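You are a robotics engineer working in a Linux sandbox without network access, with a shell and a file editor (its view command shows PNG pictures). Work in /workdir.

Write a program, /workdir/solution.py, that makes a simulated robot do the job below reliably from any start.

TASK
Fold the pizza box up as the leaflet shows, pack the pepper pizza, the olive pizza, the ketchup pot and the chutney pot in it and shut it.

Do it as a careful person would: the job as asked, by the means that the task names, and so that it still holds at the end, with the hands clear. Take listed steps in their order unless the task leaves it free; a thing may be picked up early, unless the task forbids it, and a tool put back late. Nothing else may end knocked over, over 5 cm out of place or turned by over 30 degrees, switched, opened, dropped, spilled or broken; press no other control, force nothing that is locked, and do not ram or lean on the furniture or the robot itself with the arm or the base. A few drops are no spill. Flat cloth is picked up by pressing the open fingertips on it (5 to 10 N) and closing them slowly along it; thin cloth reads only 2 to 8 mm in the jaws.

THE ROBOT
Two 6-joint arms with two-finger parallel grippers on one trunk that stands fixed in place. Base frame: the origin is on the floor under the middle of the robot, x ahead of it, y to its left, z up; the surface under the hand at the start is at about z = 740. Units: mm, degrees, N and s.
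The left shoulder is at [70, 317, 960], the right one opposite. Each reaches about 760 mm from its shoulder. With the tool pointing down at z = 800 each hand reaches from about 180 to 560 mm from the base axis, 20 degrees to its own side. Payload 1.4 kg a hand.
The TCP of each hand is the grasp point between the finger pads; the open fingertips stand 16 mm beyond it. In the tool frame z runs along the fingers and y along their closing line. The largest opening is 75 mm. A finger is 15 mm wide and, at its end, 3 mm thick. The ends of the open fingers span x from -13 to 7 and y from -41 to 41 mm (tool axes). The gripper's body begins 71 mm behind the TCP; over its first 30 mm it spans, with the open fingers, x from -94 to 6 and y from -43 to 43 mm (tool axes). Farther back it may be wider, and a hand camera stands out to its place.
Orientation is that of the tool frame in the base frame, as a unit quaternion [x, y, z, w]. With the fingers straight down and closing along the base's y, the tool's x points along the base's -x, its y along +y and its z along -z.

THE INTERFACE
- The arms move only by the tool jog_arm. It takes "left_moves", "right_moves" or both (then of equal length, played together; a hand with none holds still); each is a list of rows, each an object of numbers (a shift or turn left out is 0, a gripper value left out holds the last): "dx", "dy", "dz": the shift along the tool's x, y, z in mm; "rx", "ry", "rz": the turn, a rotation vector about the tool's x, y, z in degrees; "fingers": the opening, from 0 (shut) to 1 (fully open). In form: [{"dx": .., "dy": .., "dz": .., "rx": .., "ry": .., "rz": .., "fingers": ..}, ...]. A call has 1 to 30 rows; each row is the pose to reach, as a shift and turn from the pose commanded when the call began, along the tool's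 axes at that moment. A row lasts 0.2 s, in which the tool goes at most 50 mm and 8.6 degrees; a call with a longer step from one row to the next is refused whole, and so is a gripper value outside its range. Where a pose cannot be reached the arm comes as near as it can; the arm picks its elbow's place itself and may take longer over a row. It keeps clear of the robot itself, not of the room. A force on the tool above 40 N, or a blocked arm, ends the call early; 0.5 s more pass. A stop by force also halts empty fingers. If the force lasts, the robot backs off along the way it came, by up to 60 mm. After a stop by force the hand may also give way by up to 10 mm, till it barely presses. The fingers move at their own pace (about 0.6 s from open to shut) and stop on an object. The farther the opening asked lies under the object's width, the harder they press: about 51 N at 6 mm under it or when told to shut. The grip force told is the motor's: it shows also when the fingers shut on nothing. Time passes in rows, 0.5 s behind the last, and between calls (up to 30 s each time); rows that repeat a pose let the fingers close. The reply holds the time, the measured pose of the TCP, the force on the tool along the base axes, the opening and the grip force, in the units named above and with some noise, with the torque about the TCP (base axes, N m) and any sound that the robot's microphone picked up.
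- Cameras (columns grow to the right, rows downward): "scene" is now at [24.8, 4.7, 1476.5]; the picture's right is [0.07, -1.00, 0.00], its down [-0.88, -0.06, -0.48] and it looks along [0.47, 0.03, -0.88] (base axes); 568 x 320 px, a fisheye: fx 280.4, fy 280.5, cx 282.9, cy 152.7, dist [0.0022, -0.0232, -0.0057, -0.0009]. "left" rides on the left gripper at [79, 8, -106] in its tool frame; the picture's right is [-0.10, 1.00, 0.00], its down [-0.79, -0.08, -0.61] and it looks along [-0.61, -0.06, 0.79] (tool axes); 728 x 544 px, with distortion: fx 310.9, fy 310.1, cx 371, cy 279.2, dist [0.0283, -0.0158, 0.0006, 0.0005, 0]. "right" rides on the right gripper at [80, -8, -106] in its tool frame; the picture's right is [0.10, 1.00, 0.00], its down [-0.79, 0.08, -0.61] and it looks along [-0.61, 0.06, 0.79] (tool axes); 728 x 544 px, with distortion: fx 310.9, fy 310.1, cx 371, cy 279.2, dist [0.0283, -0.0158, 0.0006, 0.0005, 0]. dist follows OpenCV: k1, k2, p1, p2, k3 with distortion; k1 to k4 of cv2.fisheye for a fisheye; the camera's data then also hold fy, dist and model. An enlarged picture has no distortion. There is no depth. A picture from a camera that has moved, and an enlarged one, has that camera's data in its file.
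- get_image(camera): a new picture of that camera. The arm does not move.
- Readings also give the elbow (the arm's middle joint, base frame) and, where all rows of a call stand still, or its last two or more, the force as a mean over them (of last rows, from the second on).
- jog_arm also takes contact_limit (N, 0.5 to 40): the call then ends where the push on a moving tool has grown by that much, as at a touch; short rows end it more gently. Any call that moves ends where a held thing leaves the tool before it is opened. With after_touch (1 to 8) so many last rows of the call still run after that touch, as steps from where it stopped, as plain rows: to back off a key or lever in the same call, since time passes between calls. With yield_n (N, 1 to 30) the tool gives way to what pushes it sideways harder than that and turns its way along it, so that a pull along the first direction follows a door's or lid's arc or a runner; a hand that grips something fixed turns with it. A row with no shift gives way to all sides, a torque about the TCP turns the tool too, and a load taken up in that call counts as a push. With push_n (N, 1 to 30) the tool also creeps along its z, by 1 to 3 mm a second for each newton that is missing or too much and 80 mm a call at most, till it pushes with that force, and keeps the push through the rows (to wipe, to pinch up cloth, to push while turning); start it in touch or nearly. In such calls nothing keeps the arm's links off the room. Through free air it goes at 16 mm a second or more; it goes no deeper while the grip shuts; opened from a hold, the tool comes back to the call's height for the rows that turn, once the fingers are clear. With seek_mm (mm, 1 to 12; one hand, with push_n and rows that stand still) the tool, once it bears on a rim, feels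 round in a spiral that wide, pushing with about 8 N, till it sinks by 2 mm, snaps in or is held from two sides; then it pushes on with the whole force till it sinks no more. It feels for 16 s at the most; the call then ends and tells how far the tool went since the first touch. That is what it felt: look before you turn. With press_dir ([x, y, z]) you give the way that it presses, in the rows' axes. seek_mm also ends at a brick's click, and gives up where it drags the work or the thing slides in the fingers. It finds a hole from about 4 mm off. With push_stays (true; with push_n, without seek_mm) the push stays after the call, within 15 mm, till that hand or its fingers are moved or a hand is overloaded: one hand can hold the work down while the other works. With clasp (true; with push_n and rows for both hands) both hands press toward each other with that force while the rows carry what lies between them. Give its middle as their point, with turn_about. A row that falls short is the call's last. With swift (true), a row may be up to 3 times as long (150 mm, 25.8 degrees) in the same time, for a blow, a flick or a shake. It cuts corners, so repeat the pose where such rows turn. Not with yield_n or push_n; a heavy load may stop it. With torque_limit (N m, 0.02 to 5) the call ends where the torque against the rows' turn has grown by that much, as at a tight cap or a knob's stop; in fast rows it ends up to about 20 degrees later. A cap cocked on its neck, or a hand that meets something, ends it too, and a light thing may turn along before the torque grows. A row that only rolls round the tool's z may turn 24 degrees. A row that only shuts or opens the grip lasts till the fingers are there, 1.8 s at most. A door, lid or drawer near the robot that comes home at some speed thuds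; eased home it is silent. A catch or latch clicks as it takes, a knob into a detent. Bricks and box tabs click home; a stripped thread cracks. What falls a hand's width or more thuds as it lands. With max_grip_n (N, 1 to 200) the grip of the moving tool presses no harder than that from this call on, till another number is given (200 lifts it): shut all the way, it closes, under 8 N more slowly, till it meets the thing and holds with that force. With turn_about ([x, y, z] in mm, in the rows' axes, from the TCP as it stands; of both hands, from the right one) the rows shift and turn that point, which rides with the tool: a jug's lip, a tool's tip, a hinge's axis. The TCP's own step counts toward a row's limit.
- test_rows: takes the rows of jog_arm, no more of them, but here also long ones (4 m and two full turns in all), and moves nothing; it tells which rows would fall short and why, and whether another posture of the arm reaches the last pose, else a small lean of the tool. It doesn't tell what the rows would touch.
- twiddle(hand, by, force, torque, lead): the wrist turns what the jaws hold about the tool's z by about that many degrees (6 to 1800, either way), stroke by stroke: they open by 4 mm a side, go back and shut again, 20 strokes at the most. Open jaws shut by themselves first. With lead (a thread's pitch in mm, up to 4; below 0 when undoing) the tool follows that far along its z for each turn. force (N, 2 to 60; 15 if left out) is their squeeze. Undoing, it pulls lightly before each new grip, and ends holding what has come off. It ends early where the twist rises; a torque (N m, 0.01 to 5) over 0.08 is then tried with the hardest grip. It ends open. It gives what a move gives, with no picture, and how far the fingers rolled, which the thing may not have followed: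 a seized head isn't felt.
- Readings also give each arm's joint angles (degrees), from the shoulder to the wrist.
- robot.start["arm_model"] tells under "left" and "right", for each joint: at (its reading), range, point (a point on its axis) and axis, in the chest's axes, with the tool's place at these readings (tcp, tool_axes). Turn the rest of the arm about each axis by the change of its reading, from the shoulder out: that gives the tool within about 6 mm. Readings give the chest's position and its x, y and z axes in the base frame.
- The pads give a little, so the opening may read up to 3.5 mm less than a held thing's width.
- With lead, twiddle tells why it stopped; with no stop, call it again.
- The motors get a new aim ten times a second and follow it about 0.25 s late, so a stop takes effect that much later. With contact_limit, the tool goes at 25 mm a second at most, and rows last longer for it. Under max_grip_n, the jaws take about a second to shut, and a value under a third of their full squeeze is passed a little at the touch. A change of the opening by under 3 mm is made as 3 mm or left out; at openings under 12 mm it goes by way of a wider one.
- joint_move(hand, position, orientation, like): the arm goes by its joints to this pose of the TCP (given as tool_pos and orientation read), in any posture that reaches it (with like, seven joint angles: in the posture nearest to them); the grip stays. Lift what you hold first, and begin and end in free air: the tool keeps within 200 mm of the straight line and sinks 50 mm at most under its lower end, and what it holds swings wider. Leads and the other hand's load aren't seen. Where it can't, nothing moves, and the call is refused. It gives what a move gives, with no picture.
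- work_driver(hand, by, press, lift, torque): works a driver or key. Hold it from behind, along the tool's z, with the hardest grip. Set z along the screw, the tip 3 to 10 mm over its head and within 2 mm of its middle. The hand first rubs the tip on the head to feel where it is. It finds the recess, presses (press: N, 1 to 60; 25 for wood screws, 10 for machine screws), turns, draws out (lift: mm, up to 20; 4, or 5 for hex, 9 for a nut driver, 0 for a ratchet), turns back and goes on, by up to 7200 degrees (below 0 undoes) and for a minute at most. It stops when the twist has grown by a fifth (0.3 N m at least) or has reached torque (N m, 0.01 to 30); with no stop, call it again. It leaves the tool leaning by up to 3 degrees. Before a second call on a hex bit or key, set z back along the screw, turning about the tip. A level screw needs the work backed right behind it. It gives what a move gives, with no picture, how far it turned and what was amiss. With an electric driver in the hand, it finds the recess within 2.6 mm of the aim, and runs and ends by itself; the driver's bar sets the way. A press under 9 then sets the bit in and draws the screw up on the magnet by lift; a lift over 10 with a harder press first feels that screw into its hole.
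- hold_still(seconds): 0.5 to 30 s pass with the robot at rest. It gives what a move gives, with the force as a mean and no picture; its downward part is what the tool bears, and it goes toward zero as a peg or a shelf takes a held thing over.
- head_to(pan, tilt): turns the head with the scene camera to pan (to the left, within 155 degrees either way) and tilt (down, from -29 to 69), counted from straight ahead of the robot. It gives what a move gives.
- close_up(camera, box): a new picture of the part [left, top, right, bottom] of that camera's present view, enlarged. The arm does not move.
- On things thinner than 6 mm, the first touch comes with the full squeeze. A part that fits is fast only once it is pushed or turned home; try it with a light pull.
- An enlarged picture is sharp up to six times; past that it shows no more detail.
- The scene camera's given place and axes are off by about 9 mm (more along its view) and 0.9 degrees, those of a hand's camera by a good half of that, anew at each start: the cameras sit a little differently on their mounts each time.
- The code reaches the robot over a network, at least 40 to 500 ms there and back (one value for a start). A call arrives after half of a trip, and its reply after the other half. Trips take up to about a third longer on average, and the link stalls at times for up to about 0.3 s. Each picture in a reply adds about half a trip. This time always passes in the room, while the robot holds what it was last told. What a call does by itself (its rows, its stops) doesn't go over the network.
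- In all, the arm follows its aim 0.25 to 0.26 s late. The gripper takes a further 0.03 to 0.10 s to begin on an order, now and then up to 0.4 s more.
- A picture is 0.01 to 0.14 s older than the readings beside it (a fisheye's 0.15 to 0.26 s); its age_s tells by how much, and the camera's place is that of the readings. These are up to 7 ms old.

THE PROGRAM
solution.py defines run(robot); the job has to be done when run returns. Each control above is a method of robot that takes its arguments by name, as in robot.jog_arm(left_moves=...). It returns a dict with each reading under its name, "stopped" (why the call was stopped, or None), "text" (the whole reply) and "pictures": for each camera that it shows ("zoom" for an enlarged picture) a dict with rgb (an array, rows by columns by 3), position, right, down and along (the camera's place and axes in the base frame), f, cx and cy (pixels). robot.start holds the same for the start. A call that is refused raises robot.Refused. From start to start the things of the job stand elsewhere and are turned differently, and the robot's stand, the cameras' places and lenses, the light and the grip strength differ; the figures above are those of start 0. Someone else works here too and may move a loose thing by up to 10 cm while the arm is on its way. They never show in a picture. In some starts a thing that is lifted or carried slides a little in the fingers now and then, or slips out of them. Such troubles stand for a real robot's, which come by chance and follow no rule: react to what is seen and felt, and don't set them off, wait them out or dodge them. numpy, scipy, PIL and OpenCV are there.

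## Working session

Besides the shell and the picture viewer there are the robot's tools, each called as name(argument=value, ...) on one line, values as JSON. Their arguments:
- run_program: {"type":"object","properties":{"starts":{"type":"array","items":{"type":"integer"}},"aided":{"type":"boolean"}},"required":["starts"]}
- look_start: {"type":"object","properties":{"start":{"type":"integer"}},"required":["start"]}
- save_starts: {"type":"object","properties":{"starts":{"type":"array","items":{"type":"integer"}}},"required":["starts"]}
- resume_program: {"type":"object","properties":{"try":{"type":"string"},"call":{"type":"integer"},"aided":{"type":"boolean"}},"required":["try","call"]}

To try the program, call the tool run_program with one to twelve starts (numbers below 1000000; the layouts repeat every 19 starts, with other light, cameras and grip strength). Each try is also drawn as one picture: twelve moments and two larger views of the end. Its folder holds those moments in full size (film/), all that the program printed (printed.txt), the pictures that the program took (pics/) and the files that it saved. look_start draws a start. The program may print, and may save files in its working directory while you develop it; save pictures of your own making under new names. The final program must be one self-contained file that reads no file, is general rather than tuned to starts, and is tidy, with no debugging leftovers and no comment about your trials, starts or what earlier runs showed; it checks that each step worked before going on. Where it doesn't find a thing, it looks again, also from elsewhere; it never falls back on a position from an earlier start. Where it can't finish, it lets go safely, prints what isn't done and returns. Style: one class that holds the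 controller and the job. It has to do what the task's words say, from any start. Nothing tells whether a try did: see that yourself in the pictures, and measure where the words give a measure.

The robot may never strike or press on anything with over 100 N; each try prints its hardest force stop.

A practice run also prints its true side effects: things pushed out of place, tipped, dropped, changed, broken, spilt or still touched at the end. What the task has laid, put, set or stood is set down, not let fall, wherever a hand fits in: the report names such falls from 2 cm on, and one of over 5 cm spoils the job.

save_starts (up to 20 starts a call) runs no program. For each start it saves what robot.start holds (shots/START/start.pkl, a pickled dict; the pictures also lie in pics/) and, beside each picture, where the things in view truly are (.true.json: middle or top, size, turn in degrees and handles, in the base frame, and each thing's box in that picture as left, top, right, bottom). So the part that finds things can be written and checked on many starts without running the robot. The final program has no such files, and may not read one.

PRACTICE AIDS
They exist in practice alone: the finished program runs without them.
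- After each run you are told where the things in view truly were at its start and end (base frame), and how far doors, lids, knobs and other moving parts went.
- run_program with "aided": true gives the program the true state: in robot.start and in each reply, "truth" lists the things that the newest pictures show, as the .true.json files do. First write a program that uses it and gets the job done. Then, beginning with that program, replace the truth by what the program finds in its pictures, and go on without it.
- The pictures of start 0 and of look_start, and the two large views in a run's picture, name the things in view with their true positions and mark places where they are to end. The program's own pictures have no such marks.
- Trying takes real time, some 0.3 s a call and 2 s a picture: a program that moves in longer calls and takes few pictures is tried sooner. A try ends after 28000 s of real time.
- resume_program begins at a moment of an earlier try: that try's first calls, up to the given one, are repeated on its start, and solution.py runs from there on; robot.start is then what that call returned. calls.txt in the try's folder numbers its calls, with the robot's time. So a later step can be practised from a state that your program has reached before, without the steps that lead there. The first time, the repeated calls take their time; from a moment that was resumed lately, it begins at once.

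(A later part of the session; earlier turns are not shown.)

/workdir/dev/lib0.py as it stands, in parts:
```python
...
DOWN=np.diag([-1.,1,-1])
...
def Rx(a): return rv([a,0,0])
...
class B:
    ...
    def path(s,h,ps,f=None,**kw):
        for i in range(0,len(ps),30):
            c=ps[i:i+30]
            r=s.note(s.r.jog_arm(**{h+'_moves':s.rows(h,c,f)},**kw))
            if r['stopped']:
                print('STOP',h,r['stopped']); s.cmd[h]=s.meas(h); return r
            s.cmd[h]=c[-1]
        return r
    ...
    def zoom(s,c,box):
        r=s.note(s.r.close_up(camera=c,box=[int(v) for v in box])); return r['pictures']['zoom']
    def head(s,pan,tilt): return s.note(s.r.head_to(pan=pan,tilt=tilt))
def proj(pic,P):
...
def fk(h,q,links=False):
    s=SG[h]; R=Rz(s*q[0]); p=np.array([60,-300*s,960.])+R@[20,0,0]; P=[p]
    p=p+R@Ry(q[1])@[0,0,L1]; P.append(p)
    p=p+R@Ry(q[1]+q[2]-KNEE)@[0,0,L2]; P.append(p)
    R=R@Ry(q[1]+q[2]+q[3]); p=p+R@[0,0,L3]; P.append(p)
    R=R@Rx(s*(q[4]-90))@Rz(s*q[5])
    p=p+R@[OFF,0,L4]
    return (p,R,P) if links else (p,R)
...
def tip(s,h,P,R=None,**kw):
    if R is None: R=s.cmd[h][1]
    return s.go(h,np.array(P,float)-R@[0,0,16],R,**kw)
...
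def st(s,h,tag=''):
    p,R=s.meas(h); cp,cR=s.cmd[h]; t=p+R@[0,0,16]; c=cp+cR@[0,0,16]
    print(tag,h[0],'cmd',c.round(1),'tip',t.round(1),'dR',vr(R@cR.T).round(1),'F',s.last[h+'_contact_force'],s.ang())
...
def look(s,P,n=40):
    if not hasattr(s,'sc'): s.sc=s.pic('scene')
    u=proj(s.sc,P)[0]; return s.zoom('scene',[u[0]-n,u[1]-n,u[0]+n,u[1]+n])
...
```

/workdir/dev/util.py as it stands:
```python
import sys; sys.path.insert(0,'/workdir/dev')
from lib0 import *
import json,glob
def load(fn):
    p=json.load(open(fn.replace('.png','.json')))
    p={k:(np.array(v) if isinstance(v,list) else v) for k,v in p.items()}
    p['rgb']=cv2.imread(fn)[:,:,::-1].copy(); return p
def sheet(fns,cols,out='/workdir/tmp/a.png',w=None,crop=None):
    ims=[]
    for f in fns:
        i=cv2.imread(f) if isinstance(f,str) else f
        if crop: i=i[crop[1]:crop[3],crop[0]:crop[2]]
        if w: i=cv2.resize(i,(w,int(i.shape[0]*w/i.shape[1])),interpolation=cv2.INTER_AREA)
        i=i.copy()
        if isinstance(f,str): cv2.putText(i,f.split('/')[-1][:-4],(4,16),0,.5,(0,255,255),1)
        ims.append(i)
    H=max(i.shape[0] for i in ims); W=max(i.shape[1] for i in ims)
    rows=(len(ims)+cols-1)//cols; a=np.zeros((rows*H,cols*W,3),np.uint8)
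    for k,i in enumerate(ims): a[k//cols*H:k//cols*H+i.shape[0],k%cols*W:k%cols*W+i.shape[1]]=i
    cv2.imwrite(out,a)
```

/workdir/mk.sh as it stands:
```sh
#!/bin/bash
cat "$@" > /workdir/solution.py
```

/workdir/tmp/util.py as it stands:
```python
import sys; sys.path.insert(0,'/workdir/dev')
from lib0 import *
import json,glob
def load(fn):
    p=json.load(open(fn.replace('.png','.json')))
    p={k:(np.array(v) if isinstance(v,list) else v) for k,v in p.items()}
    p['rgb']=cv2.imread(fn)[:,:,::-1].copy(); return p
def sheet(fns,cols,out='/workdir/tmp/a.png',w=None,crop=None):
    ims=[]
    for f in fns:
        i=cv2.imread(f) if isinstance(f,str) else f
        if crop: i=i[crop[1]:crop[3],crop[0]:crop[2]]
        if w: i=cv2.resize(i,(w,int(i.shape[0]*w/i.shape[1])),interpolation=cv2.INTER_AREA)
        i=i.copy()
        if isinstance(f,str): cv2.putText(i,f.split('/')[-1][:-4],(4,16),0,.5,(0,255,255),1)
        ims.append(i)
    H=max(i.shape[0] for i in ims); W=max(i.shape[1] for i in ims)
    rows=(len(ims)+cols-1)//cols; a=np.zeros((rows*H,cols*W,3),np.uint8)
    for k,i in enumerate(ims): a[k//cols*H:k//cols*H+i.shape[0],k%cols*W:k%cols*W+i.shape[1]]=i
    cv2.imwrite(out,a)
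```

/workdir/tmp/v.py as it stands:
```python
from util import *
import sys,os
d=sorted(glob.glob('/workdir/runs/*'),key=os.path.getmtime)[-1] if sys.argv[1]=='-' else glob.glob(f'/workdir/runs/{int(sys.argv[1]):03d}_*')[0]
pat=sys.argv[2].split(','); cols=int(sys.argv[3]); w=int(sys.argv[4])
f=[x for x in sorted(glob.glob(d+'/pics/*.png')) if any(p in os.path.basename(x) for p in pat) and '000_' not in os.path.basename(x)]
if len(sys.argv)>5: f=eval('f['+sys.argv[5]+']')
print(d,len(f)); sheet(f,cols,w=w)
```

View /workdir/tmp/a.png

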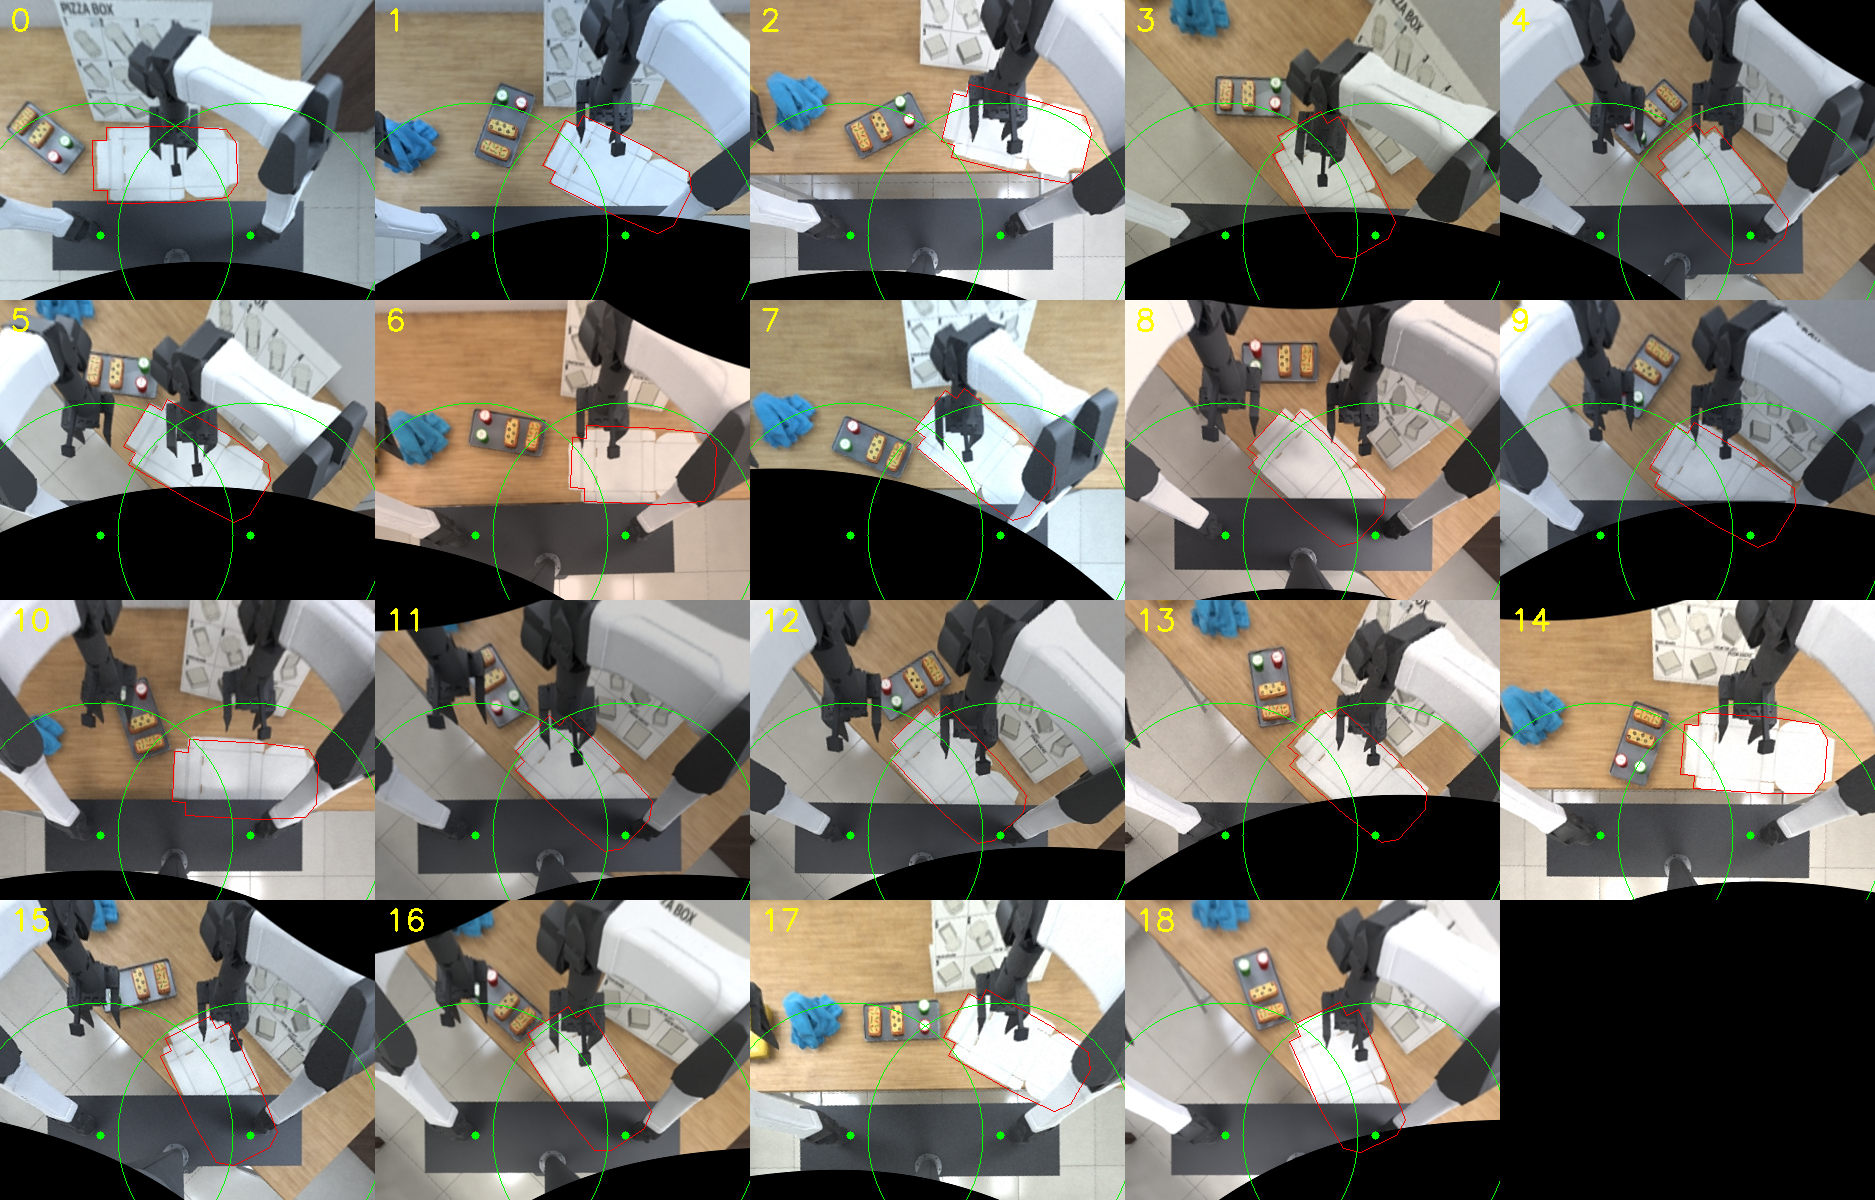

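```bash
cd /workdir
cat > dev/e3.py <<'E'
def run(robot):
    b=B(robot)
    RR=Rx(30)@DOWN; RL=Rx(-35)@DOWN
    b.tip('right',[346,-270,800],RR,f=0)
    b.head(-15,60)
    b.tip('left',[345,-130,900],RL,f=0); b.tip('left',[345,-130,770]); b.tip('left',[345,-130,738],step=8); b.st('left')
    b.tip('right',[346,-262,760]);b.tip('right',[346,-262,739.5],step=5);b.tip('right',[346,-240,740],step=5); b.st('right')
    b.look([346,-200,741],35)
    def arc(a,r): return [346,-206-r*np.cos(np.radians(a)),740+r*np.sin(np.radians(a))]
    def sweep(a0,a1,r):
        b.path('right',[(np.array(arc(a,r))-RR@[0,0,16],RR) for a in np.linspace(a0,a1,8)]); b.look([346,-200,741],35); b.st('right',a1)
    sweep(0,30,32)
    b.tip('right',arc(15,32)); b.tip('right',arc(3,32)); b.look([346,-200,741],35); b.st('right','back')
    for a in (50,75,100,125):
        sweep(5,a,32); b.st('left')
        sweep(a,5,32)
E
./mk.sh dev/lib0.py dev/e3.py
```

```text
(no output)
```

run_program(starts=[0], aided=true)

```text
start 0: the program ran to its end; ended at 43 s after 31 calls; force stops 0; side effects: box lid is still touched; picture: runs/007_start0/film.png
truly, at the start (base frame, mm): pizza box middle [340.0, 123.0, 741.0], turned -179.0 degrees; pepper pizza middle [505.0, 614.0, 755.0], turned -40.0 degrees; pizza box inside top [340.0, 122.0, 743.0], turned -179.0 degrees; olive pizza middle [452.0, 547.0, 755.0], turned -36.0 degrees; ketchup pot middle [355.0, 486.0, 760.0], turned -38.0 degrees; chutney pot middle [415.0, 439.0, 760.0], turned -38.0 degrees; pizza box right back ear middle [215.0, 0.0, 741.0], turned to 0.0 degrees (shut 90.0, open 0.0); pizza box back wall middle [342.0, 1.0, 741.0], turned to -0.0 degrees (shut 90.0, open 0.0); pizza box right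 side middle [213.0, 121.0, 741.0], turned to 0.0 degrees (shut 90.0, open 0.0); pizza box right lid wing middle [227.0, -121.0, 741.0], turned to 0.0 degrees (shut 90.0, open 0.0); pizza box lid middle [344.0, -115.0, 741.0], turned to 0.0 degrees (shut 90.0, open 0.0); pizza box left back ear middle [468.0, 4.0, 741.0], turned to 0.0 degrees (shut 90.0, open 0.0); pizza box left side middle [466.0, 126.0, 741.0], turned to 0.0 degrees (shut 90.0, open 0.0); pizza box left lid wing middle [461.0, -116.0, 741.0], turned to 0.0 degrees (shut 90.0, open 0.0); pizza box right front ear middle [211.0, 243.0, 741.0], turned to -0.0 degrees (shut 90.0, open 0.0); pizza box front wall middle [337.0, 245.0, 741.0], turned to -0.0 degrees (shut 90.0, open 0.0)
truly, at the end (base frame, mm): pizza box middle [340.0, 116.0, 742.0], turned -179.0 degrees; pepper pizza middle [505.0, 614.0, 755.0], turned -40.0 degrees; pizza box inside top [340.0, 114.0, 743.0], turned -179.0 degrees; olive pizza middle [452.0, 547.0, 755.0], turned -36.0 degrees; ketchup pot middle [355.0, 486.0, 760.0], turned -38.0 degrees; chutney pot middle [415.0, 439.0, 760.0], turned -38.0 degrees; pizza box lid middle [344.0, -122.0, 741.0], turned to 0.0 degrees (shut 90.0, open 0.0); pizza box lid flap middle [346.0, -234.0, 741.0], turned to 0.0 degrees (shut 90.0, open 0.0); pizza box left lid wing middle [461.0, -124.0, 741.0], turned to 0.0 degrees (shut 90.0, open 0.0); pizza box back wall middle [342.0, -6.0, 741.0], turned to -0.0 degrees (shut 90.0, open 0.0); pizza box right lid wing middle [228.0, -128.0, 741.0], turned to 0.0 degrees (shut 90.0, open 0.0); pizza box left back ear middle [469.0, -3.0, 742.0], turned to -0.0 degrees (shut 90.0, open 0.0); pizza box right back ear middle [216.0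, -8.0, 742.0], turned to -0.0 degrees (shut 90.0, open 0.0); pizza box left side middle [467.0, 118.0, 742.0], turned to 0.0 degrees (shut 90.0, open 0.0); pizza box right side middle [214.0, 114.0, 742.0], turned to 0.0 degrees (shut 90.0, open 0.0); box leaflet middle [601.0, 121.0, 873.0], turned -92.0 degrees
truly, parts that move: pizza box right back ear turns from 90 (shut) to 0 (open) degrees: 0 at the start, 0 to 0 on the way, -0 at the end; pizza box back wall turns from 90 (shut) to 0 (open) degrees: -0 at the start, -0 to -0 on the way, -0 at the end; pizza box right side turns from 90 (shut) to 0 (open) degrees: 0 at the start, 0 to 0 on the way, 0 at the end; pizza box right lid wing turns from 90 (shut) to 0 (open) degrees: 0 at the start, 0 to 0 on the way, 0 at the end; pizza box lid turns from 90 (shut) to 0 (open) degrees: 0 at the start, 0 to 0 on the way, 0 at the end; pizza box left back ear turns from 90 (shut) to 0 (open) degrees: 0 at the start, 0 to 0 on the way, -0 at the end; pizza box left side turns from 90 (shut) to 0 (open) degrees: 0 at the start, 0 to 0 on the way, 0 at the end; pizza box left lid wing turns from 90 (shut) to 0 (open) degrees: 0 at the start, 0 to 0 on the way, 0 at the end
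 l cmd [ 345. -130.  738.] tip [ 343.6 -133.6  750.5] dR [-2.   1.1 -0.6] F [-2.7, 8.5, 15.6]  box [340.0, 117.0, 741.0]-179.0 0
 r cmd [ 346. -240.  740.] tip [ 343.9 -256.8  739.6] dR [-3.8  0.2  0.9] F [2.5, -16.9, 18.1]  box [340.0, 116.0, 742.0]-179.0 0
30 r cmd [ 346.  -233.7  756. ] tip [ 347.5 -236.3  753. ] dR [-0.6 -0.5  0.5] F [4.8, -0.1, -4.8]  box [340.0, 116.0, 742.0]-179.0 0
back r cmd [ 346.  -238.   741.7] tip [ 344.8 -238.9  742.8] dR [-0.2  0.5 -0.4] F [-2.7, 1.0, 5.7]  box [340.0, 116.0, 742.0]-179.0 0
50 r cmd [ 346.  -226.6  764.5] tip [ 346.8 -228.8  762.2] dR [-0.3 -0.5  0.4] F [5.4, -1.7, -3.7]  box [340.0, 116.0, 742.0]-179.0 0
 l cmd [ 345. -130.  738.] tip [ 343.7 -134.5  750.9] dR [-2.4  1.1 -0.7] F [-0.6, 6.3, 12.9]  box [340.0, 116.0, 742.0]-179.0 0
5 r cmd [ 346.  -237.9  742.8] tip [ 345.2 -237.5  743.8] dR [-0.2  0.5 -0.5] F [-3.6, 1.5, 2.6]  box [340.0, 116.0, 742.0]-179.0 0
75 r cmd [ 346.  -214.3  770.9] tip [ 346.6 -216.9  768.6] dR [-0.3 -0.4  0.5] F [5.8, -2.0, -3.8]  box [340.0, 116.0, 742.0]-179.0 0
 l cmd [ 345. -130.  738.] tip [ 343.7 -134.6  750.9] dR [-2.4  1.1 -0.7] F [-1.1, 5.3, 13.9]  box [340.0, 116.0, 742.0]-179.0 0
5 r cmd [ 346.  -237.9  742.8] tip [ 344.4 -237.3  744.6] dR [-0.2  0.6 -0.5] F [-1.5, 2.2, 3.1]  box [340.0, 116.0, 742.0]-179.0 0
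100 r cmd [ 346.  -200.4  771.5] tip [ 344.1 -202.2  770.2] dR [-0.2  0.2  0.5] F [4.5, -0.6, -4.0]  box [340.0, 116.0, 742.0]-179.0 0
 l cmd [ 345. -130.  738.] tip [ 343.7 -134.6  751. ] dR [-2.4  1.2 -0.6] F [0.4, 6.3, 13.1]  box [340.0, 116.0, 742.0]-179.0 0
5 r cmd [ 346.  -237.9  742.8] tip [ 343.7 -237.3  744. ] dR [-0.2  0.6 -0.5] F [-0.5, 1.4, 3.4]  box [340.0, 116.0, 742.0]-179.0 0
125 r cmd [ 346.  -187.6  766.2] tip [ 344.6 -189.   767.2] dR [-0.1 -0.2  0.7] F [-1.5, -1.1, 4.1]  box [340.0, 116.0, 742.0]-179.0 0
 l cmd [ 345. -130.  738.] tip [ 343.7 -134.7  751. ] dR [-2.4  1.2 -0.6] F [-0.8, 5.4, 11.7]  box [340.0, 116.0, 742.0]-179.0 0
5 r cmd [ 346.  -237.9  742.8] tip [ 343.5 -237.8  744.7] dR [-0.2  0.8 -0.6] F [-3.2, 2.1, 3.6]  box [340.0, 116.0, 742.0]-179.0 0
```

```bash
cd /workdir; python3 tmp/v.py - zoom 4 350
```

```text
/workdir/runs/007_start0 11
```

View /workdir/tmp/a.png

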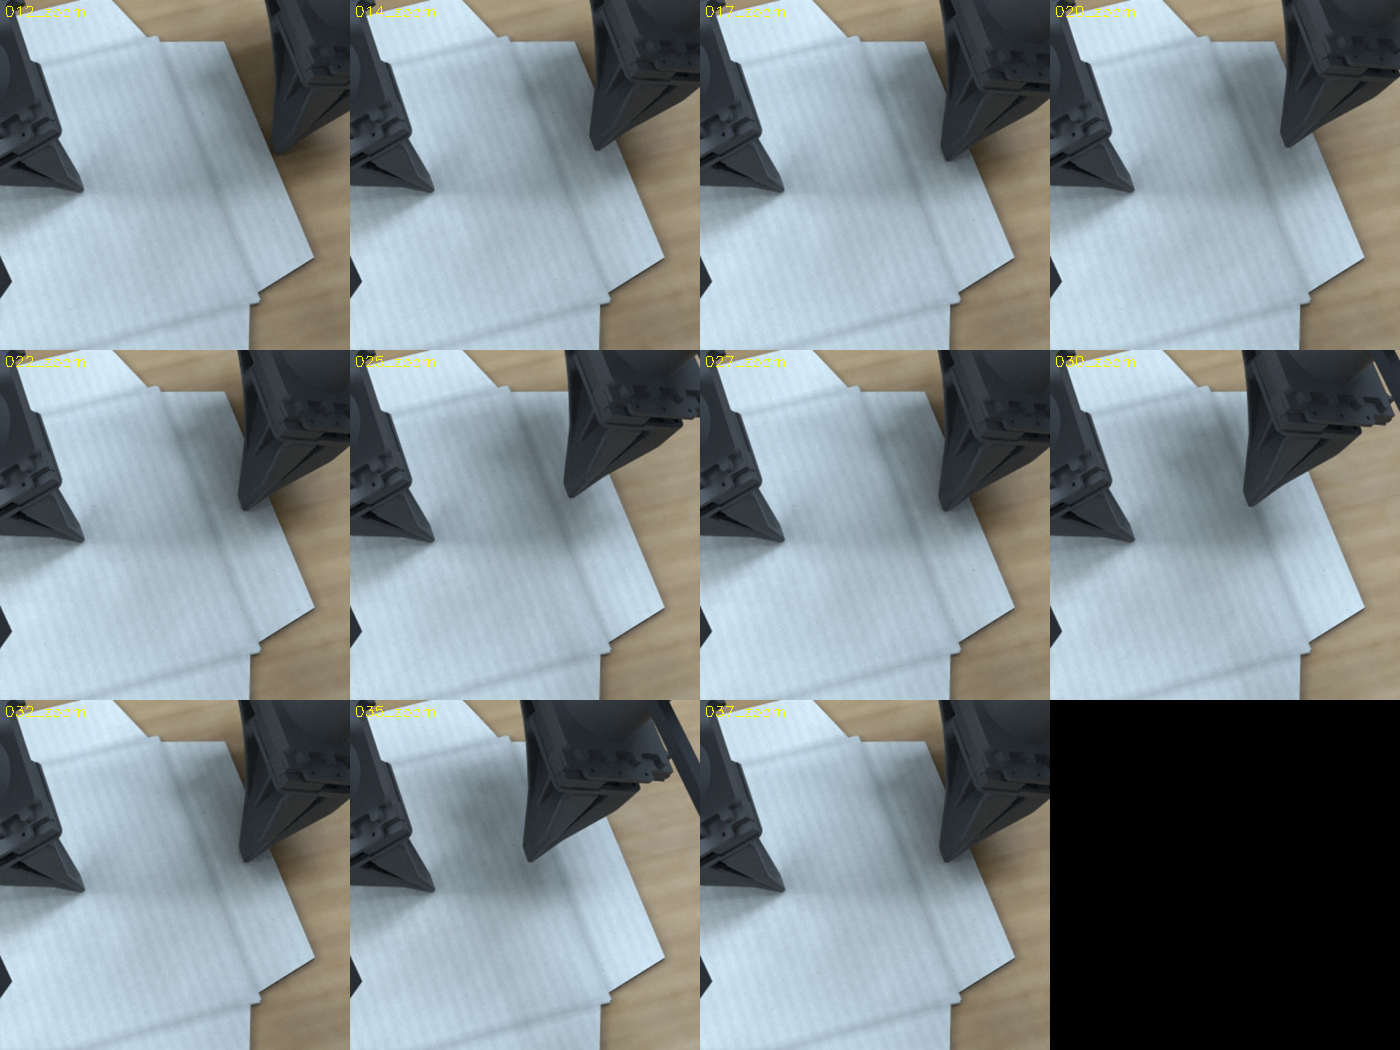

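```bash
cd /workdir; cat > dev/e3.py <<'E'
def run(robot):
    b=B(robot)
    RR=Rx(10)@DOWN; RL=Rx(-30)@DOWN
    o=RR@[0,37.5,0]
    b.tip('right',np.array([346,-270,800])+o,RR,f=1)
    b.head(-15,60)
    b.tip('left',[345,-70,900],RL,f=0); b.tip('left',[345,-70,770]); b.tip('left',[345,-70,740],step=8); b.st('left')
    b.tip('right',o+[346,-262,760]);b.tip('right',o+[346,-262,739],step=5); b.st('right');b.tip('right',o+[346,-240,739],step=5); b.st('right')
    b.look([346,-200,741],35)
    hy=b.T['pizza box']['centre'][1]-329
    def arc(a,r): return o+[346,hy-r*np.cos(np.radians(a)),740+r*np.sin(np.radians(a))]
    def sweep(a0,a1,r,n=8):
        b.path('right',[(np.array(arc(a,r))-RR@[0,0,16],RR) for a in np.linspace(a0,a1,n)]); b.look([346,-200,741],35); b.st('right',a1)
    sweep(0,12,27); sweep(12,35,27)
    sweep(35,10,27)
    for a in (50,75,100,125):
        sweep(10,a,27)
        sweep(a,10,27)
E
./mk.sh dev/lib0.py dev/e3.py
```

```text
(no output)
```

run_program(starts=[0], aided=true)

```text
start 0: the program ran to its end; ended at 46 s after 32 calls; force stops 0; side effects: box lid is still touched; picture: runs/008_start0/film.png
truly, at the start (base frame, mm): pizza box middle [340.0, 123.0, 741.0], turned -179.0 degrees; pepper pizza middle [505.0, 614.0, 755.0], turned -40.0 degrees; pizza box inside top [340.0, 122.0, 743.0], turned -179.0 degrees; olive pizza middle [452.0, 547.0, 755.0], turned -36.0 degrees; ketchup pot middle [355.0, 486.0, 760.0], turned -38.0 degrees; chutney pot middle [415.0, 439.0, 760.0], turned -38.0 degrees; pizza box right back ear middle [215.0, 0.0, 741.0], turned to 0.0 degrees (shut 90.0, open 0.0); pizza box back wall middle [342.0, 1.0, 741.0], turned to -0.0 degrees (shut 90.0, open 0.0); pizza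 box right side middle [213.0, 121.0, 741.0], turned to 0.0 degrees (shut 90.0, open 0.0); pizza box right lid wing middle [227.0, -121.0, 741.0], turned to 0.0 degrees (shut 90.0, open 0.0); pizza box lid middle [344.0, -115.0, 741.0], turned to 0.0 degrees (shut 90.0, open 0.0); pizza box left back ear middle [468.0, 4.0, 741.0], turned to 0.0 degrees (shut 90.0, open 0.0); pizza box left side middle [466.0, 126.0, 741.0], turned to 0.0 degrees (shut 90.0, open 0.0); pizza box left lid wing middle [461.0, -116.0, 741.0], turned to 0.0 degrees (shut 90.0, open 0.0); pizza box right front ear middle [211.0, 243.0, 741.0], turned to -0.0 degrees (shut 90.0, open 0.0); pizza box front wall middle [337.0, 245.0, 741.0], turned to -0.0 degrees (shut 90.0, open 0.0)
truly, at the end (base frame, mm): pizza box middle [340.0, 120.0, 742.0], turned -179.0 degrees; pepper pizza middle [505.0, 614.0, 755.0], turned -40.0 degrees; pizza box inside top [340.0, 118.0, 743.0], turned -179.0 degrees; olive pizza middle [452.0, 547.0, 755.0], turned -36.0 degrees; ketchup pot middle [355.0, 486.0, 760.0], turned -38.0 degrees; chutney pot middle [415.0, 439.0, 760.0], turned -38.0 degrees; pizza box lid flap middle [346.0, -230.0, 742.0], turned to 0.5 degrees (shut 90.0, open 0.0); pizza box back wall middle [342.0, -2.0, 741.0], turned to -0.0 degrees (shut 90.0, open 0.0); pizza box lid middle [344.0, -118.0, 741.0], turned to 0.0 degrees (shut 90.0, open 0.0); pizza box left lid wing middle [461.0, -120.0, 742.0], turned to 0.0 degrees (shut 90.0, open 0.0); pizza box left back ear middle [468.0, 1.0, 742.0], turned to -0.0 degrees (shut 90.0, open 0.0); pizza box right lid wing middle [227.0, -124.0, 742.0], turned to 0.0 degrees (shut 90.0, open 0.0); pizza box right back ear middle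 [215.0, -3.0, 742.0], turned to -0.0 degrees (shut 90.0, open 0.0); pizza box left side middle [466.0, 122.0, 742.0], turned to 0.0 degrees (shut 90.0, open 0.0); pizza box right side middle [213.0, 118.0, 742.0], turned to 0.0 degrees (shut 90.0, open 0.0); pizza box front wall middle [338.0, 242.0, 742.0], turned to 0.0 degrees (shut 90.0, open 0.0)
truly, parts that move: pizza box right back ear turns from 90 (shut) to 0 (open) degrees: 0 at the start, 0 to 0 on the way, -0 at the end; pizza box back wall turns from 90 (shut) to 0 (open) degrees: -0 at the start, -0 to -0 on the way, -0 at the end; pizza box right side turns from 90 (shut) to 0 (open) degrees: 0 at the start, 0 to 0 on the way, 0 at the end; pizza box right lid wing turns from 90 (shut) to 0 (open) degrees: 0 at the start, 0 to 0 on the way, 0 at the end; pizza box lid turns from 90 (shut) to 0 (open) degrees: 0 at the start, 0 to 0 on the way, 0 at the end; pizza box left back ear turns from 90 (shut) to 0 (open) degrees: 0 at the start, 0 to 0 on the way, -0 at the end; pizza box left side turns from 90 (shut) to 0 (open) degrees: 0 at the start, 0 to 0 on the way, 0 at the end; pizza box left lid wing turns from 90 (shut) to 0 (open) degrees: 0 at the start, 0 to 0 on the way, 0 at the end
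 l cmd [345. -70. 740.] tip [342.7 -69.9 749.1] dR [-0.9  1.  -0.4] F [0.6, 5.7, 16.0]  box [340.0, 121.0, 742.0]-179.0 0
 r cmd [ 346.  -225.1  745.5] tip [ 344.6 -227.1  747.1] dR [-0.4 -0.2  0.4] F [-0.5, 0.2, 3.4]  box [340.0, 120.0, 742.0]-179.0 0
 r cmd [ 346.  -203.1  745.5] tip [ 344.2 -211.1  745.3] dR [-1.9 -0.2  1.1] F [-5.7, -5.4, 2.6]  box [340.0, 120.0, 742.0]-179.0 0
12 r cmd [ 346.  -198.5  752.1] tip [ 344.6 -210.4  747.9] dR [-2.8  0.   1.3] F [0.7, -3.5, -6.7] lidflap=4 box [340.0, 120.0, 742.0]-179.0 0
35 r cmd [ 346.  -194.2  762. ] tip [ 346.6 -197.3  760.1] dR [-0.5 -0.3  0.4] F [0.7, -1.0, -4.6]  box [340.0, 120.0, 742.0]-179.0 0
10 r cmd [ 346.  -198.7  751.2] tip [ 346.6 -200.8  752.9] dR [-0.5 -0.1 -0.2] F [-0.2, 1.2, 3.7]  box [340.0, 120.0, 742.0]-179.0 0
50 r cmd [ 346.  -189.4  767.2] tip [ 346.4 -192.1  764.3] dR [-0.4 -0.3  0.4] F [1.2, -0.3, -4.4]  box [340.0, 120.0, 742.0]-179.0 0
10 r cmd [ 346.  -198.7  751.2] tip [ 345.7 -199.2  752.5] dR [-0.5  0.  -0.6] F [-0.7, 0.2, 3.0]  box [340.0, 120.0, 742.0]-179.0 0
75 r cmd [ 346.  -179.1  772.6] tip [ 346.2 -181.5  770.3] dR [-0.2 -0.3  0.6] F [1.9, -0.4, -3.9]  box [340.0, 120.0, 742.0]-179.0 0
10 r cmd [ 346.  -198.7  751.2] tip [ 345.2 -199.4  752.6] dR [-0.5  0.1 -0.7] F [-0.2, 0.9, 3.4]  box [340.0, 120.0, 742.0]-179.0 0
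100 r cmd [ 346.  -167.4  773.1] tip [ 347.6 -168.7  772.6] dR [-0.1 -0.6  0.5] F [-2.3, -1.3, -1.3]  box [340.0, 120.0, 742.0]-179.0 0
10 r cmd [ 346.  -198.7  751.2] tip [ 344.4 -199.2  752.3] dR [-0.5  0.2 -0.7] F [-0.3, 1.8, 2.6]  box [340.0, 120.0, 742.0]-179.0 0
125 r cmd [ 346.  -156.6  768.6] tip [ 345.  -159.   770.2] dR [-0.1 -0.   0.5] F [-5.9, -2.9, 2.2]  box [340.0, 120.0, 742.0]-179.0 0
10 r cmd [ 346.  -198.7  751.2] tip [ 344.2 -199.4  752.7] dR [-0.5  0.3 -0.7] F [-1.0, 0.3, 4.1]  box [340.0, 120.0, 742.0]-179.0 0
```

```bash
cd /workdir; python3 tmp/v.py - zoom 4 300
```

```text
/workdir/runs/008_start0 12
```

View /workdir/tmp/a.png

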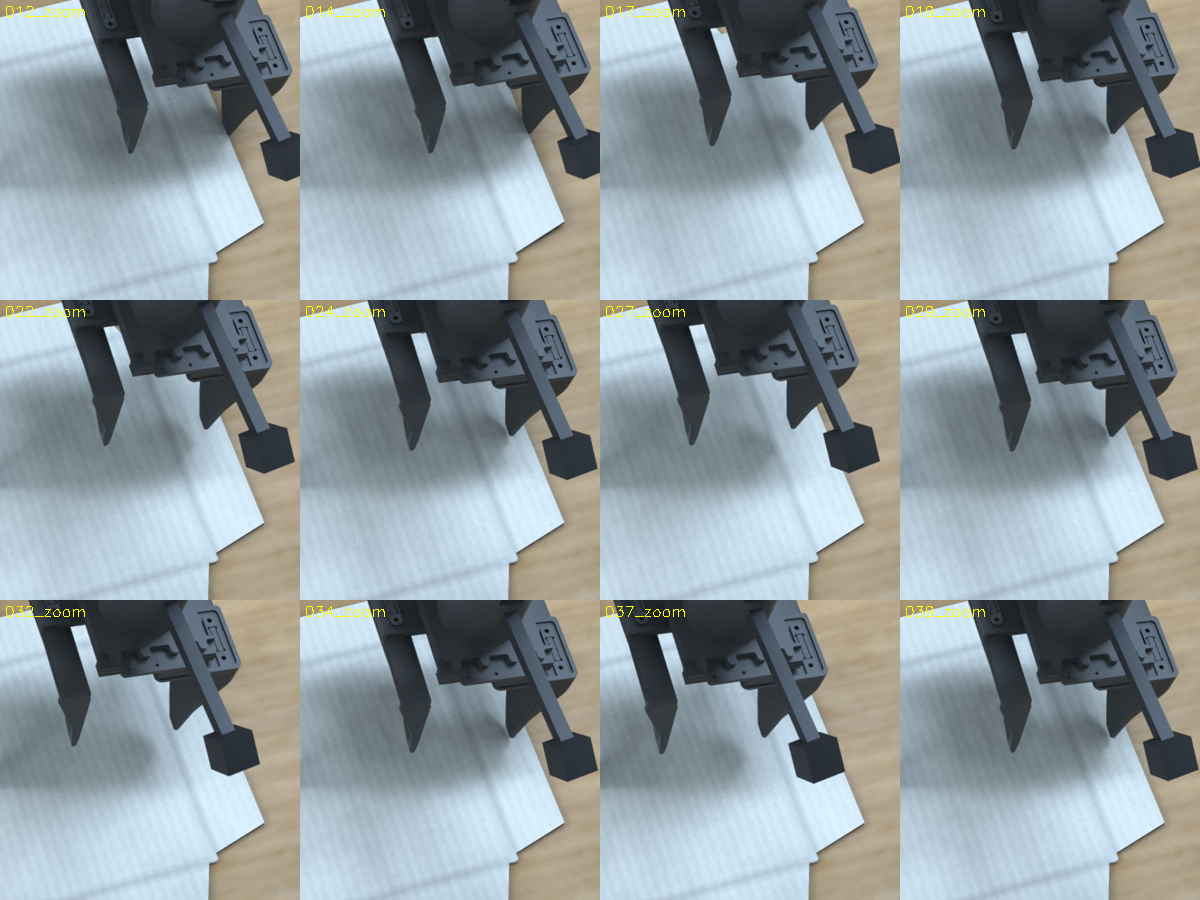

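```bash
cd /workdir; cat > dev/e3.py <<'E'
def run(robot):
    b=B(robot)
    RR=Rx(33)@DOWN; RL=Rx(-30)@DOWN
    o=RR@[0,37.5,0]
    b.tip('right',np.array([346,-270,800])+o,RR,f=1)
    b.head(-15,60)
    b.tip('left',[345,-70,900],RL,f=0); b.tip('left',[345,-70,770]); b.tip('left',[345,-70,738],step=8); b.st('left')
    b.tip('right',o+[346,-262,760]);b.tip('right',o+[346,-262,740],step=5); b.st('right');b.tip('right',o+[346,-230,741],step=5); b.st('right')
    b.look([346,-200,741],35)
    hy=b.T['pizza box']['centre'][1]-329
    def arc(a,r): return o+[346,hy-r*np.cos(np.radians(a)),740+r*np.sin(np.radians(a))]
    def sweep(a0,a1,r,n=8):
        b.path('right',[(np.array(arc(a,r))-RR@[0,0,16],RR) for a in np.linspace(a0,a1,n)]); b.look([346,-200,741],35); b.st('right',a1)
    for y,z in ((-230,748),(-228,754),(-222,758),(-222,748)):
        b.tip('right',o+[346,y,z],step=3); b.look([346,-200,741],35); b.st('right')
    for a in (50,75,100,125):
        sweep(15,a,27)
        sweep(a,15,27)
E
./mk.sh dev/lib0.py dev/e3.py
```

```text
(no output)
```

run_program(starts=[0], aided=true)

```text
start 0: the program ran to its end; ended at 45 s after 34 calls; force stops 0; side effects: box lid is still touched; picture: runs/009_start0/film.png
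truly, at the start (base frame, mm): pizza box middle [340.0, 123.0, 741.0], turned -179.0 degrees; pepper pizza middle [505.0, 614.0, 755.0], turned -40.0 degrees; pizza box inside top [340.0, 122.0, 743.0], turned -179.0 degrees; olive pizza middle [452.0, 547.0, 755.0], turned -36.0 degrees; ketchup pot middle [355.0, 486.0, 760.0], turned -38.0 degrees; chutney pot middle [415.0, 439.0, 760.0], turned -38.0 degrees; pizza box right back ear middle [215.0, 0.0, 741.0], turned to 0.0 degrees (shut 90.0, open 0.0); pizza box back wall middle [342.0, 1.0, 741.0], turned to -0.0 degrees (shut 90.0, open 0.0); pizza box right side middle [213.0, 121.0, 741.0], turned to 0.0 degrees (shut 90.0, open 0.0); pizza box right lid wing middle [227.0, -121.0, 741.0], turned to 0.0 degrees (shut 90.0, open 0.0); pizza box lid middle [344.0, -115.0, 741.0], turned to 0.0 degrees (shut 90.0, open 0.0); pizza box left back ear middle [468.0, 4.0, 741.0], turned to 0.0 degrees (shut 90.0, open 0.0); pizza box left side middle [466.0, 126.0, 741.0], turned to 0.0 degrees (shut 90.0, open 0.0); pizza box left lid wing middle [461.0, -116.0, 741.0], turned to 0.0 degrees (shut 90.0, open 0.0); pizza box right front ear middle [211.0, 243.0, 741.0], turned to -0.0 degrees (shut 90.0, open 0.0); pizza box front wall middle [337.0, 245.0, 741.0], turned to -0.0 degrees (shut 90.0, open 0.0)
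truly, at the end (base frame, mm): pizza box middle [340.0, 118.0, 742.0], turned -179.0 degrees; pepper pizza middle [505.0, 614.0, 755.0], turned -40.0 degrees; pizza box inside top [340.0, 116.0, 743.0], turned -179.0 degrees; olive pizza middle [452.0, 547.0, 755.0], turned -36.0 degrees; ketchup pot middle [355.0, 486.0, 760.0], turned -38.0 degrees; chutney pot middle [415.0, 439.0, 760.0], turned -38.0 degrees; pizza box lid flap middle [346.0, -232.0, 742.0], turned to 0.2 degrees (shut 90.0, open 0.0); pizza box back wall middle [342.0, -4.0, 741.0], turned to -0.0 degrees (shut 90.0, open 0.0); pizza box lid middle [344.0, -120.0, 741.0], turned to 0.0 degrees (shut 90.0, open 0.0); pizza box left lid wing middle [461.0, -121.0, 742.0], turned to 0.1 degrees (shut 90.0, open 0.0); pizza box left back ear middle [468.0, -1.0, 742.0], turned to 0.0 degrees (shut 90.0, open 0.0); pizza box right lid wing middle [227.0, -125.0, 742.0], turned to 0.0 degrees (shut 90.0, open 0.0); pizza box right back ear middle [215.0, -5.0, 742.0], turned to -0.0 degrees (shut 90.0, open 0.0); pizza box left side middle [466.0, 120.0, 742.0], turned to 0.0 degrees (shut 90.0, open 0.0); pizza box right side middle [213.0, 116.0, 742.0], turned to 0.0 degrees (shut 90.0, open 0.0); pizza box front wall middle [338.0, 240.0, 742.0], turned to 0.0 degrees (shut 90.0, open 0.0)
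truly, parts that move: pizza box right back ear turns from 90 (shut) to 0 (open) degrees: 0 at the start, 0 to 0 on the way, -0 at the end; pizza box back wall turns from 90 (shut) to 0 (open) degrees: -0 at the start, -0 to -0 on the way, -0 at the end; pizza box right side turns from 90 (shut) to 0 (open) degrees: 0 at the start, 0 to 0 on the way, 0 at the end; pizza box right lid wing turns from 90 (shut) to 0 (open) degrees: 0 at the start, 0 to 0 on the way, 0 at the end; pizza box lid turns from 90 (shut) to 0 (open) degrees: 0 at the start, 0 to 0 on the way, 0 at the end; pizza box left back ear turns from 90 (shut) to 0 (open) degrees: 0 at the start, 0 to 0 on the way, 0 at the end; pizza box left side turns from 90 (shut) to 0 (open) degrees: 0 at the start, 0 to 0 on the way, 0 at the end; pizza box left lid wing turns from 90 (shut) to 0 (open) degrees: 0 at the start, 0 to 0.1 on the way, 0.1 at the end
 l cmd [345. -70. 738.] tip [342.5 -70.7 748.8] dR [-1.2  1.3 -0.6] F [-2.2, 9.5, 17.5]  box [340.0, 120.0, 742.0]-179.0 0
 r cmd [ 346.  -230.5  760.4] tip [ 344.  -233.1  761.2] dR [-0.6 -0.2  0.4] F [-0.6, 0.8, 3.2]  box [340.0, 119.0, 742.0]-179.0 0
 r cmd [ 346.  -198.5  761.4] tip [ 343.5 -226.9  754.8] dR [-8.2 -0.   1.3] F [2.9, -16.2, 20.7]  box [340.0, 119.0, 742.0]-179.0 0
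 r cmd [ 346.  -198.5  768.4] tip [ 344.7 -215.9  758.4] dR [-5.3 -0.3  1. ] F [5.4, -8.1, -2.2]  box [340.0, 119.0, 742.0]-179.0 0
 r cmd [ 346.  -196.5  774.4] tip [ 344.9 -215.3  763. ] dR [-5.2 -0.4  1.1] F [1.3, -8.7, -5.8] lidflap=6 box [340.0, 119.0, 742.0]-179.0 0
 r cmd [ 346.  -190.5  778.4] tip [ 344.4 -194.7  775.1] dR [-1.1  0.1  0.5] F [1.9, -1.0, -3.3]  box [340.0, 119.0, 742.0]-179.0 0
 r cmd [ 346.  -190.5  768.4] tip [ 345.6 -193.3  768.4] dR [-0.7 -0.3  0.3] F [0.0, -0.2, 3.2]  box [340.0, 119.0, 742.0]-179.0 0
50 r cmd [ 346.  -195.9  781.1] tip [ 347.  -198.1  777.8] dR [-0.6 -0.5  0.5] F [3.3, -1.6, -4.1]  box [340.0, 118.0, 742.0]-179.0 0
15 r cmd [ 346.  -204.6  767.4] tip [ 346.1 -205.9  768.2] dR [-0.6  0.2 -0.5] F [0.2, 0.7, 3.0]  box [340.0, 118.0, 742.0]-179.0 0
75 r cmd [ 346.  -185.5  786.5] tip [ 346.4 -187.6  784.8] dR [-0.5 -0.5  0.5] F [6.1, -0.7, -3.3]  box [340.0, 118.0, 742.0]-179.0 0
15 r cmd [ 346.  -204.6  767.4] tip [ 345.1 -205.3  768.4] dR [-0.6  0.4 -0.5] F [-3.7, 2.3, 2.2]  box [340.0, 118.0, 742.0]-179.0 0
100 r cmd [ 346.  -173.9  787. ] tip [ 343.3 -175.7  785. ] dR [-0.4  0.1  0.5] F [5.9, -1.0, -2.4]  box [340.0, 118.0, 742.0]-179.0 0
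15 r cmd [ 346.  -204.6  767.4] tip [ 344.6 -205.1  768.4] dR [-0.6  0.5 -0.5] F [-4.1, 1.1, 3.7]  box [340.0, 118.0, 742.0]-179.0 0
125 r cmd [ 346.  -163.1  782.5] tip [ 344.3 -165.   783.1] dR [-0.4 -0.2  0.5] F [0.7, -1.0, 2.3]  box [340.0, 118.0, 742.0]-179.0 0
15 r cmd [ 346.  -204.6  767.4] tip [ 344.3 -205.3  767.8] dR [-0.6  0.5 -0.5] F [-2.2, 1.1, 3.1]  box [340.0, 118.0, 742.0]-179.0 0
```

```bash
cd /workdir; python3 tmp/v.py - zoom 5 260
```

```text
/workdir/runs/009_start0 13
```

View /workdir/tmp/a.png

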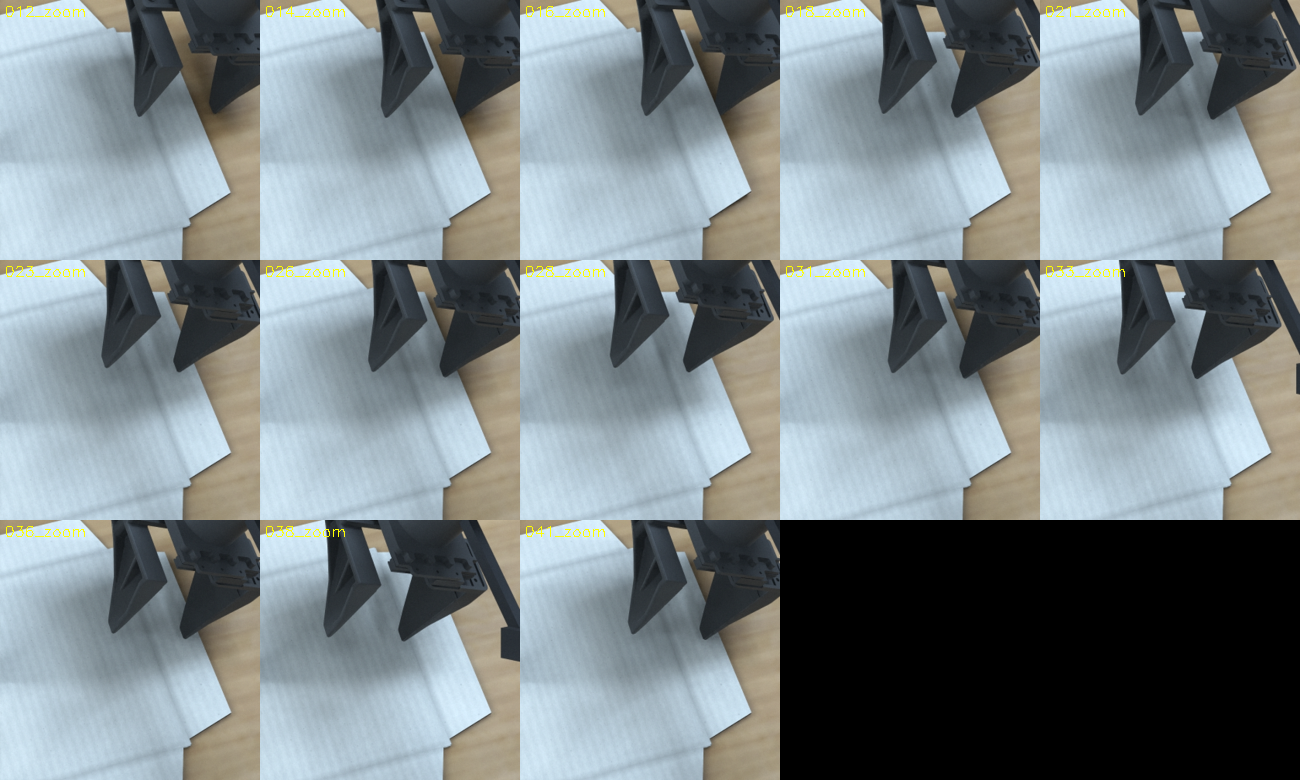

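```bash
cd /workdir; cat > tmp/m.py <<'E'
from util import *
f=sorted(glob.glob('runs/005_start0/pics/*zoom.png'))
def rect(fn,q,ax,rng,s,off=0):
    p=load(fn); P,R=fk('right',q)
    A,Z=np.meshgrid(np.arange(rng[0],rng[1],s),np.arange(rng[2],rng[3],s))
    T=np.zeros(A.shape+(3,)); T[...,ax]=A; T[...,2]=Z; T[...,1-ax]=off
    u=proj(p,T.reshape(-1,3)@R.T+P).reshape(A.shape+(2,)).astype(np.float32)
    im=cv2.remap((255*(p['rgb'][:,:,::-1]/255.)**.6).astype(np.uint8),u[...,0],u[...,1],cv2.INTER_CUBIC)
    g=10 if s<.3 else 20
    for a in range(int(np.ceil(rng[0]/g)*g),rng[1],g):
        x=int((a-rng[0])/s); im[::4,x]=(0,0,255); cv2.putText(im,str(a),(x,10),0,.3,(0,0,255))
    for a in range(int(np.ceil(rng[2]/g)*g),rng[3],g):
        x=int((a-rng[2])/s); im[x,::4]=(0,0,255); cv2.putText(im,str(a),(0,x),0,.3,(0,0,255))
    return im
qa=[41.6, 31.2, 120.9, -67.7, 69.0, 62.7]; qb=[50.0, 25.3, 125.7, -66.4, 77.3, -27.2]; qc=[50.0, 24.8, 125.8, -65.8, 77.5, -27.1]
sheet([rect(f[5],qa,0,(-80,30,-70,30),.2),rect(f[3],qb,1,(-55,55,-70,30),.2),rect(f[4],qa,0,(-130,110,-190,30),.44),rect(f[0],qc,1,(-120,120,-190,30),.44,-20)],2)
E
python3 tmp/m.py
```

```text
(no output)
```

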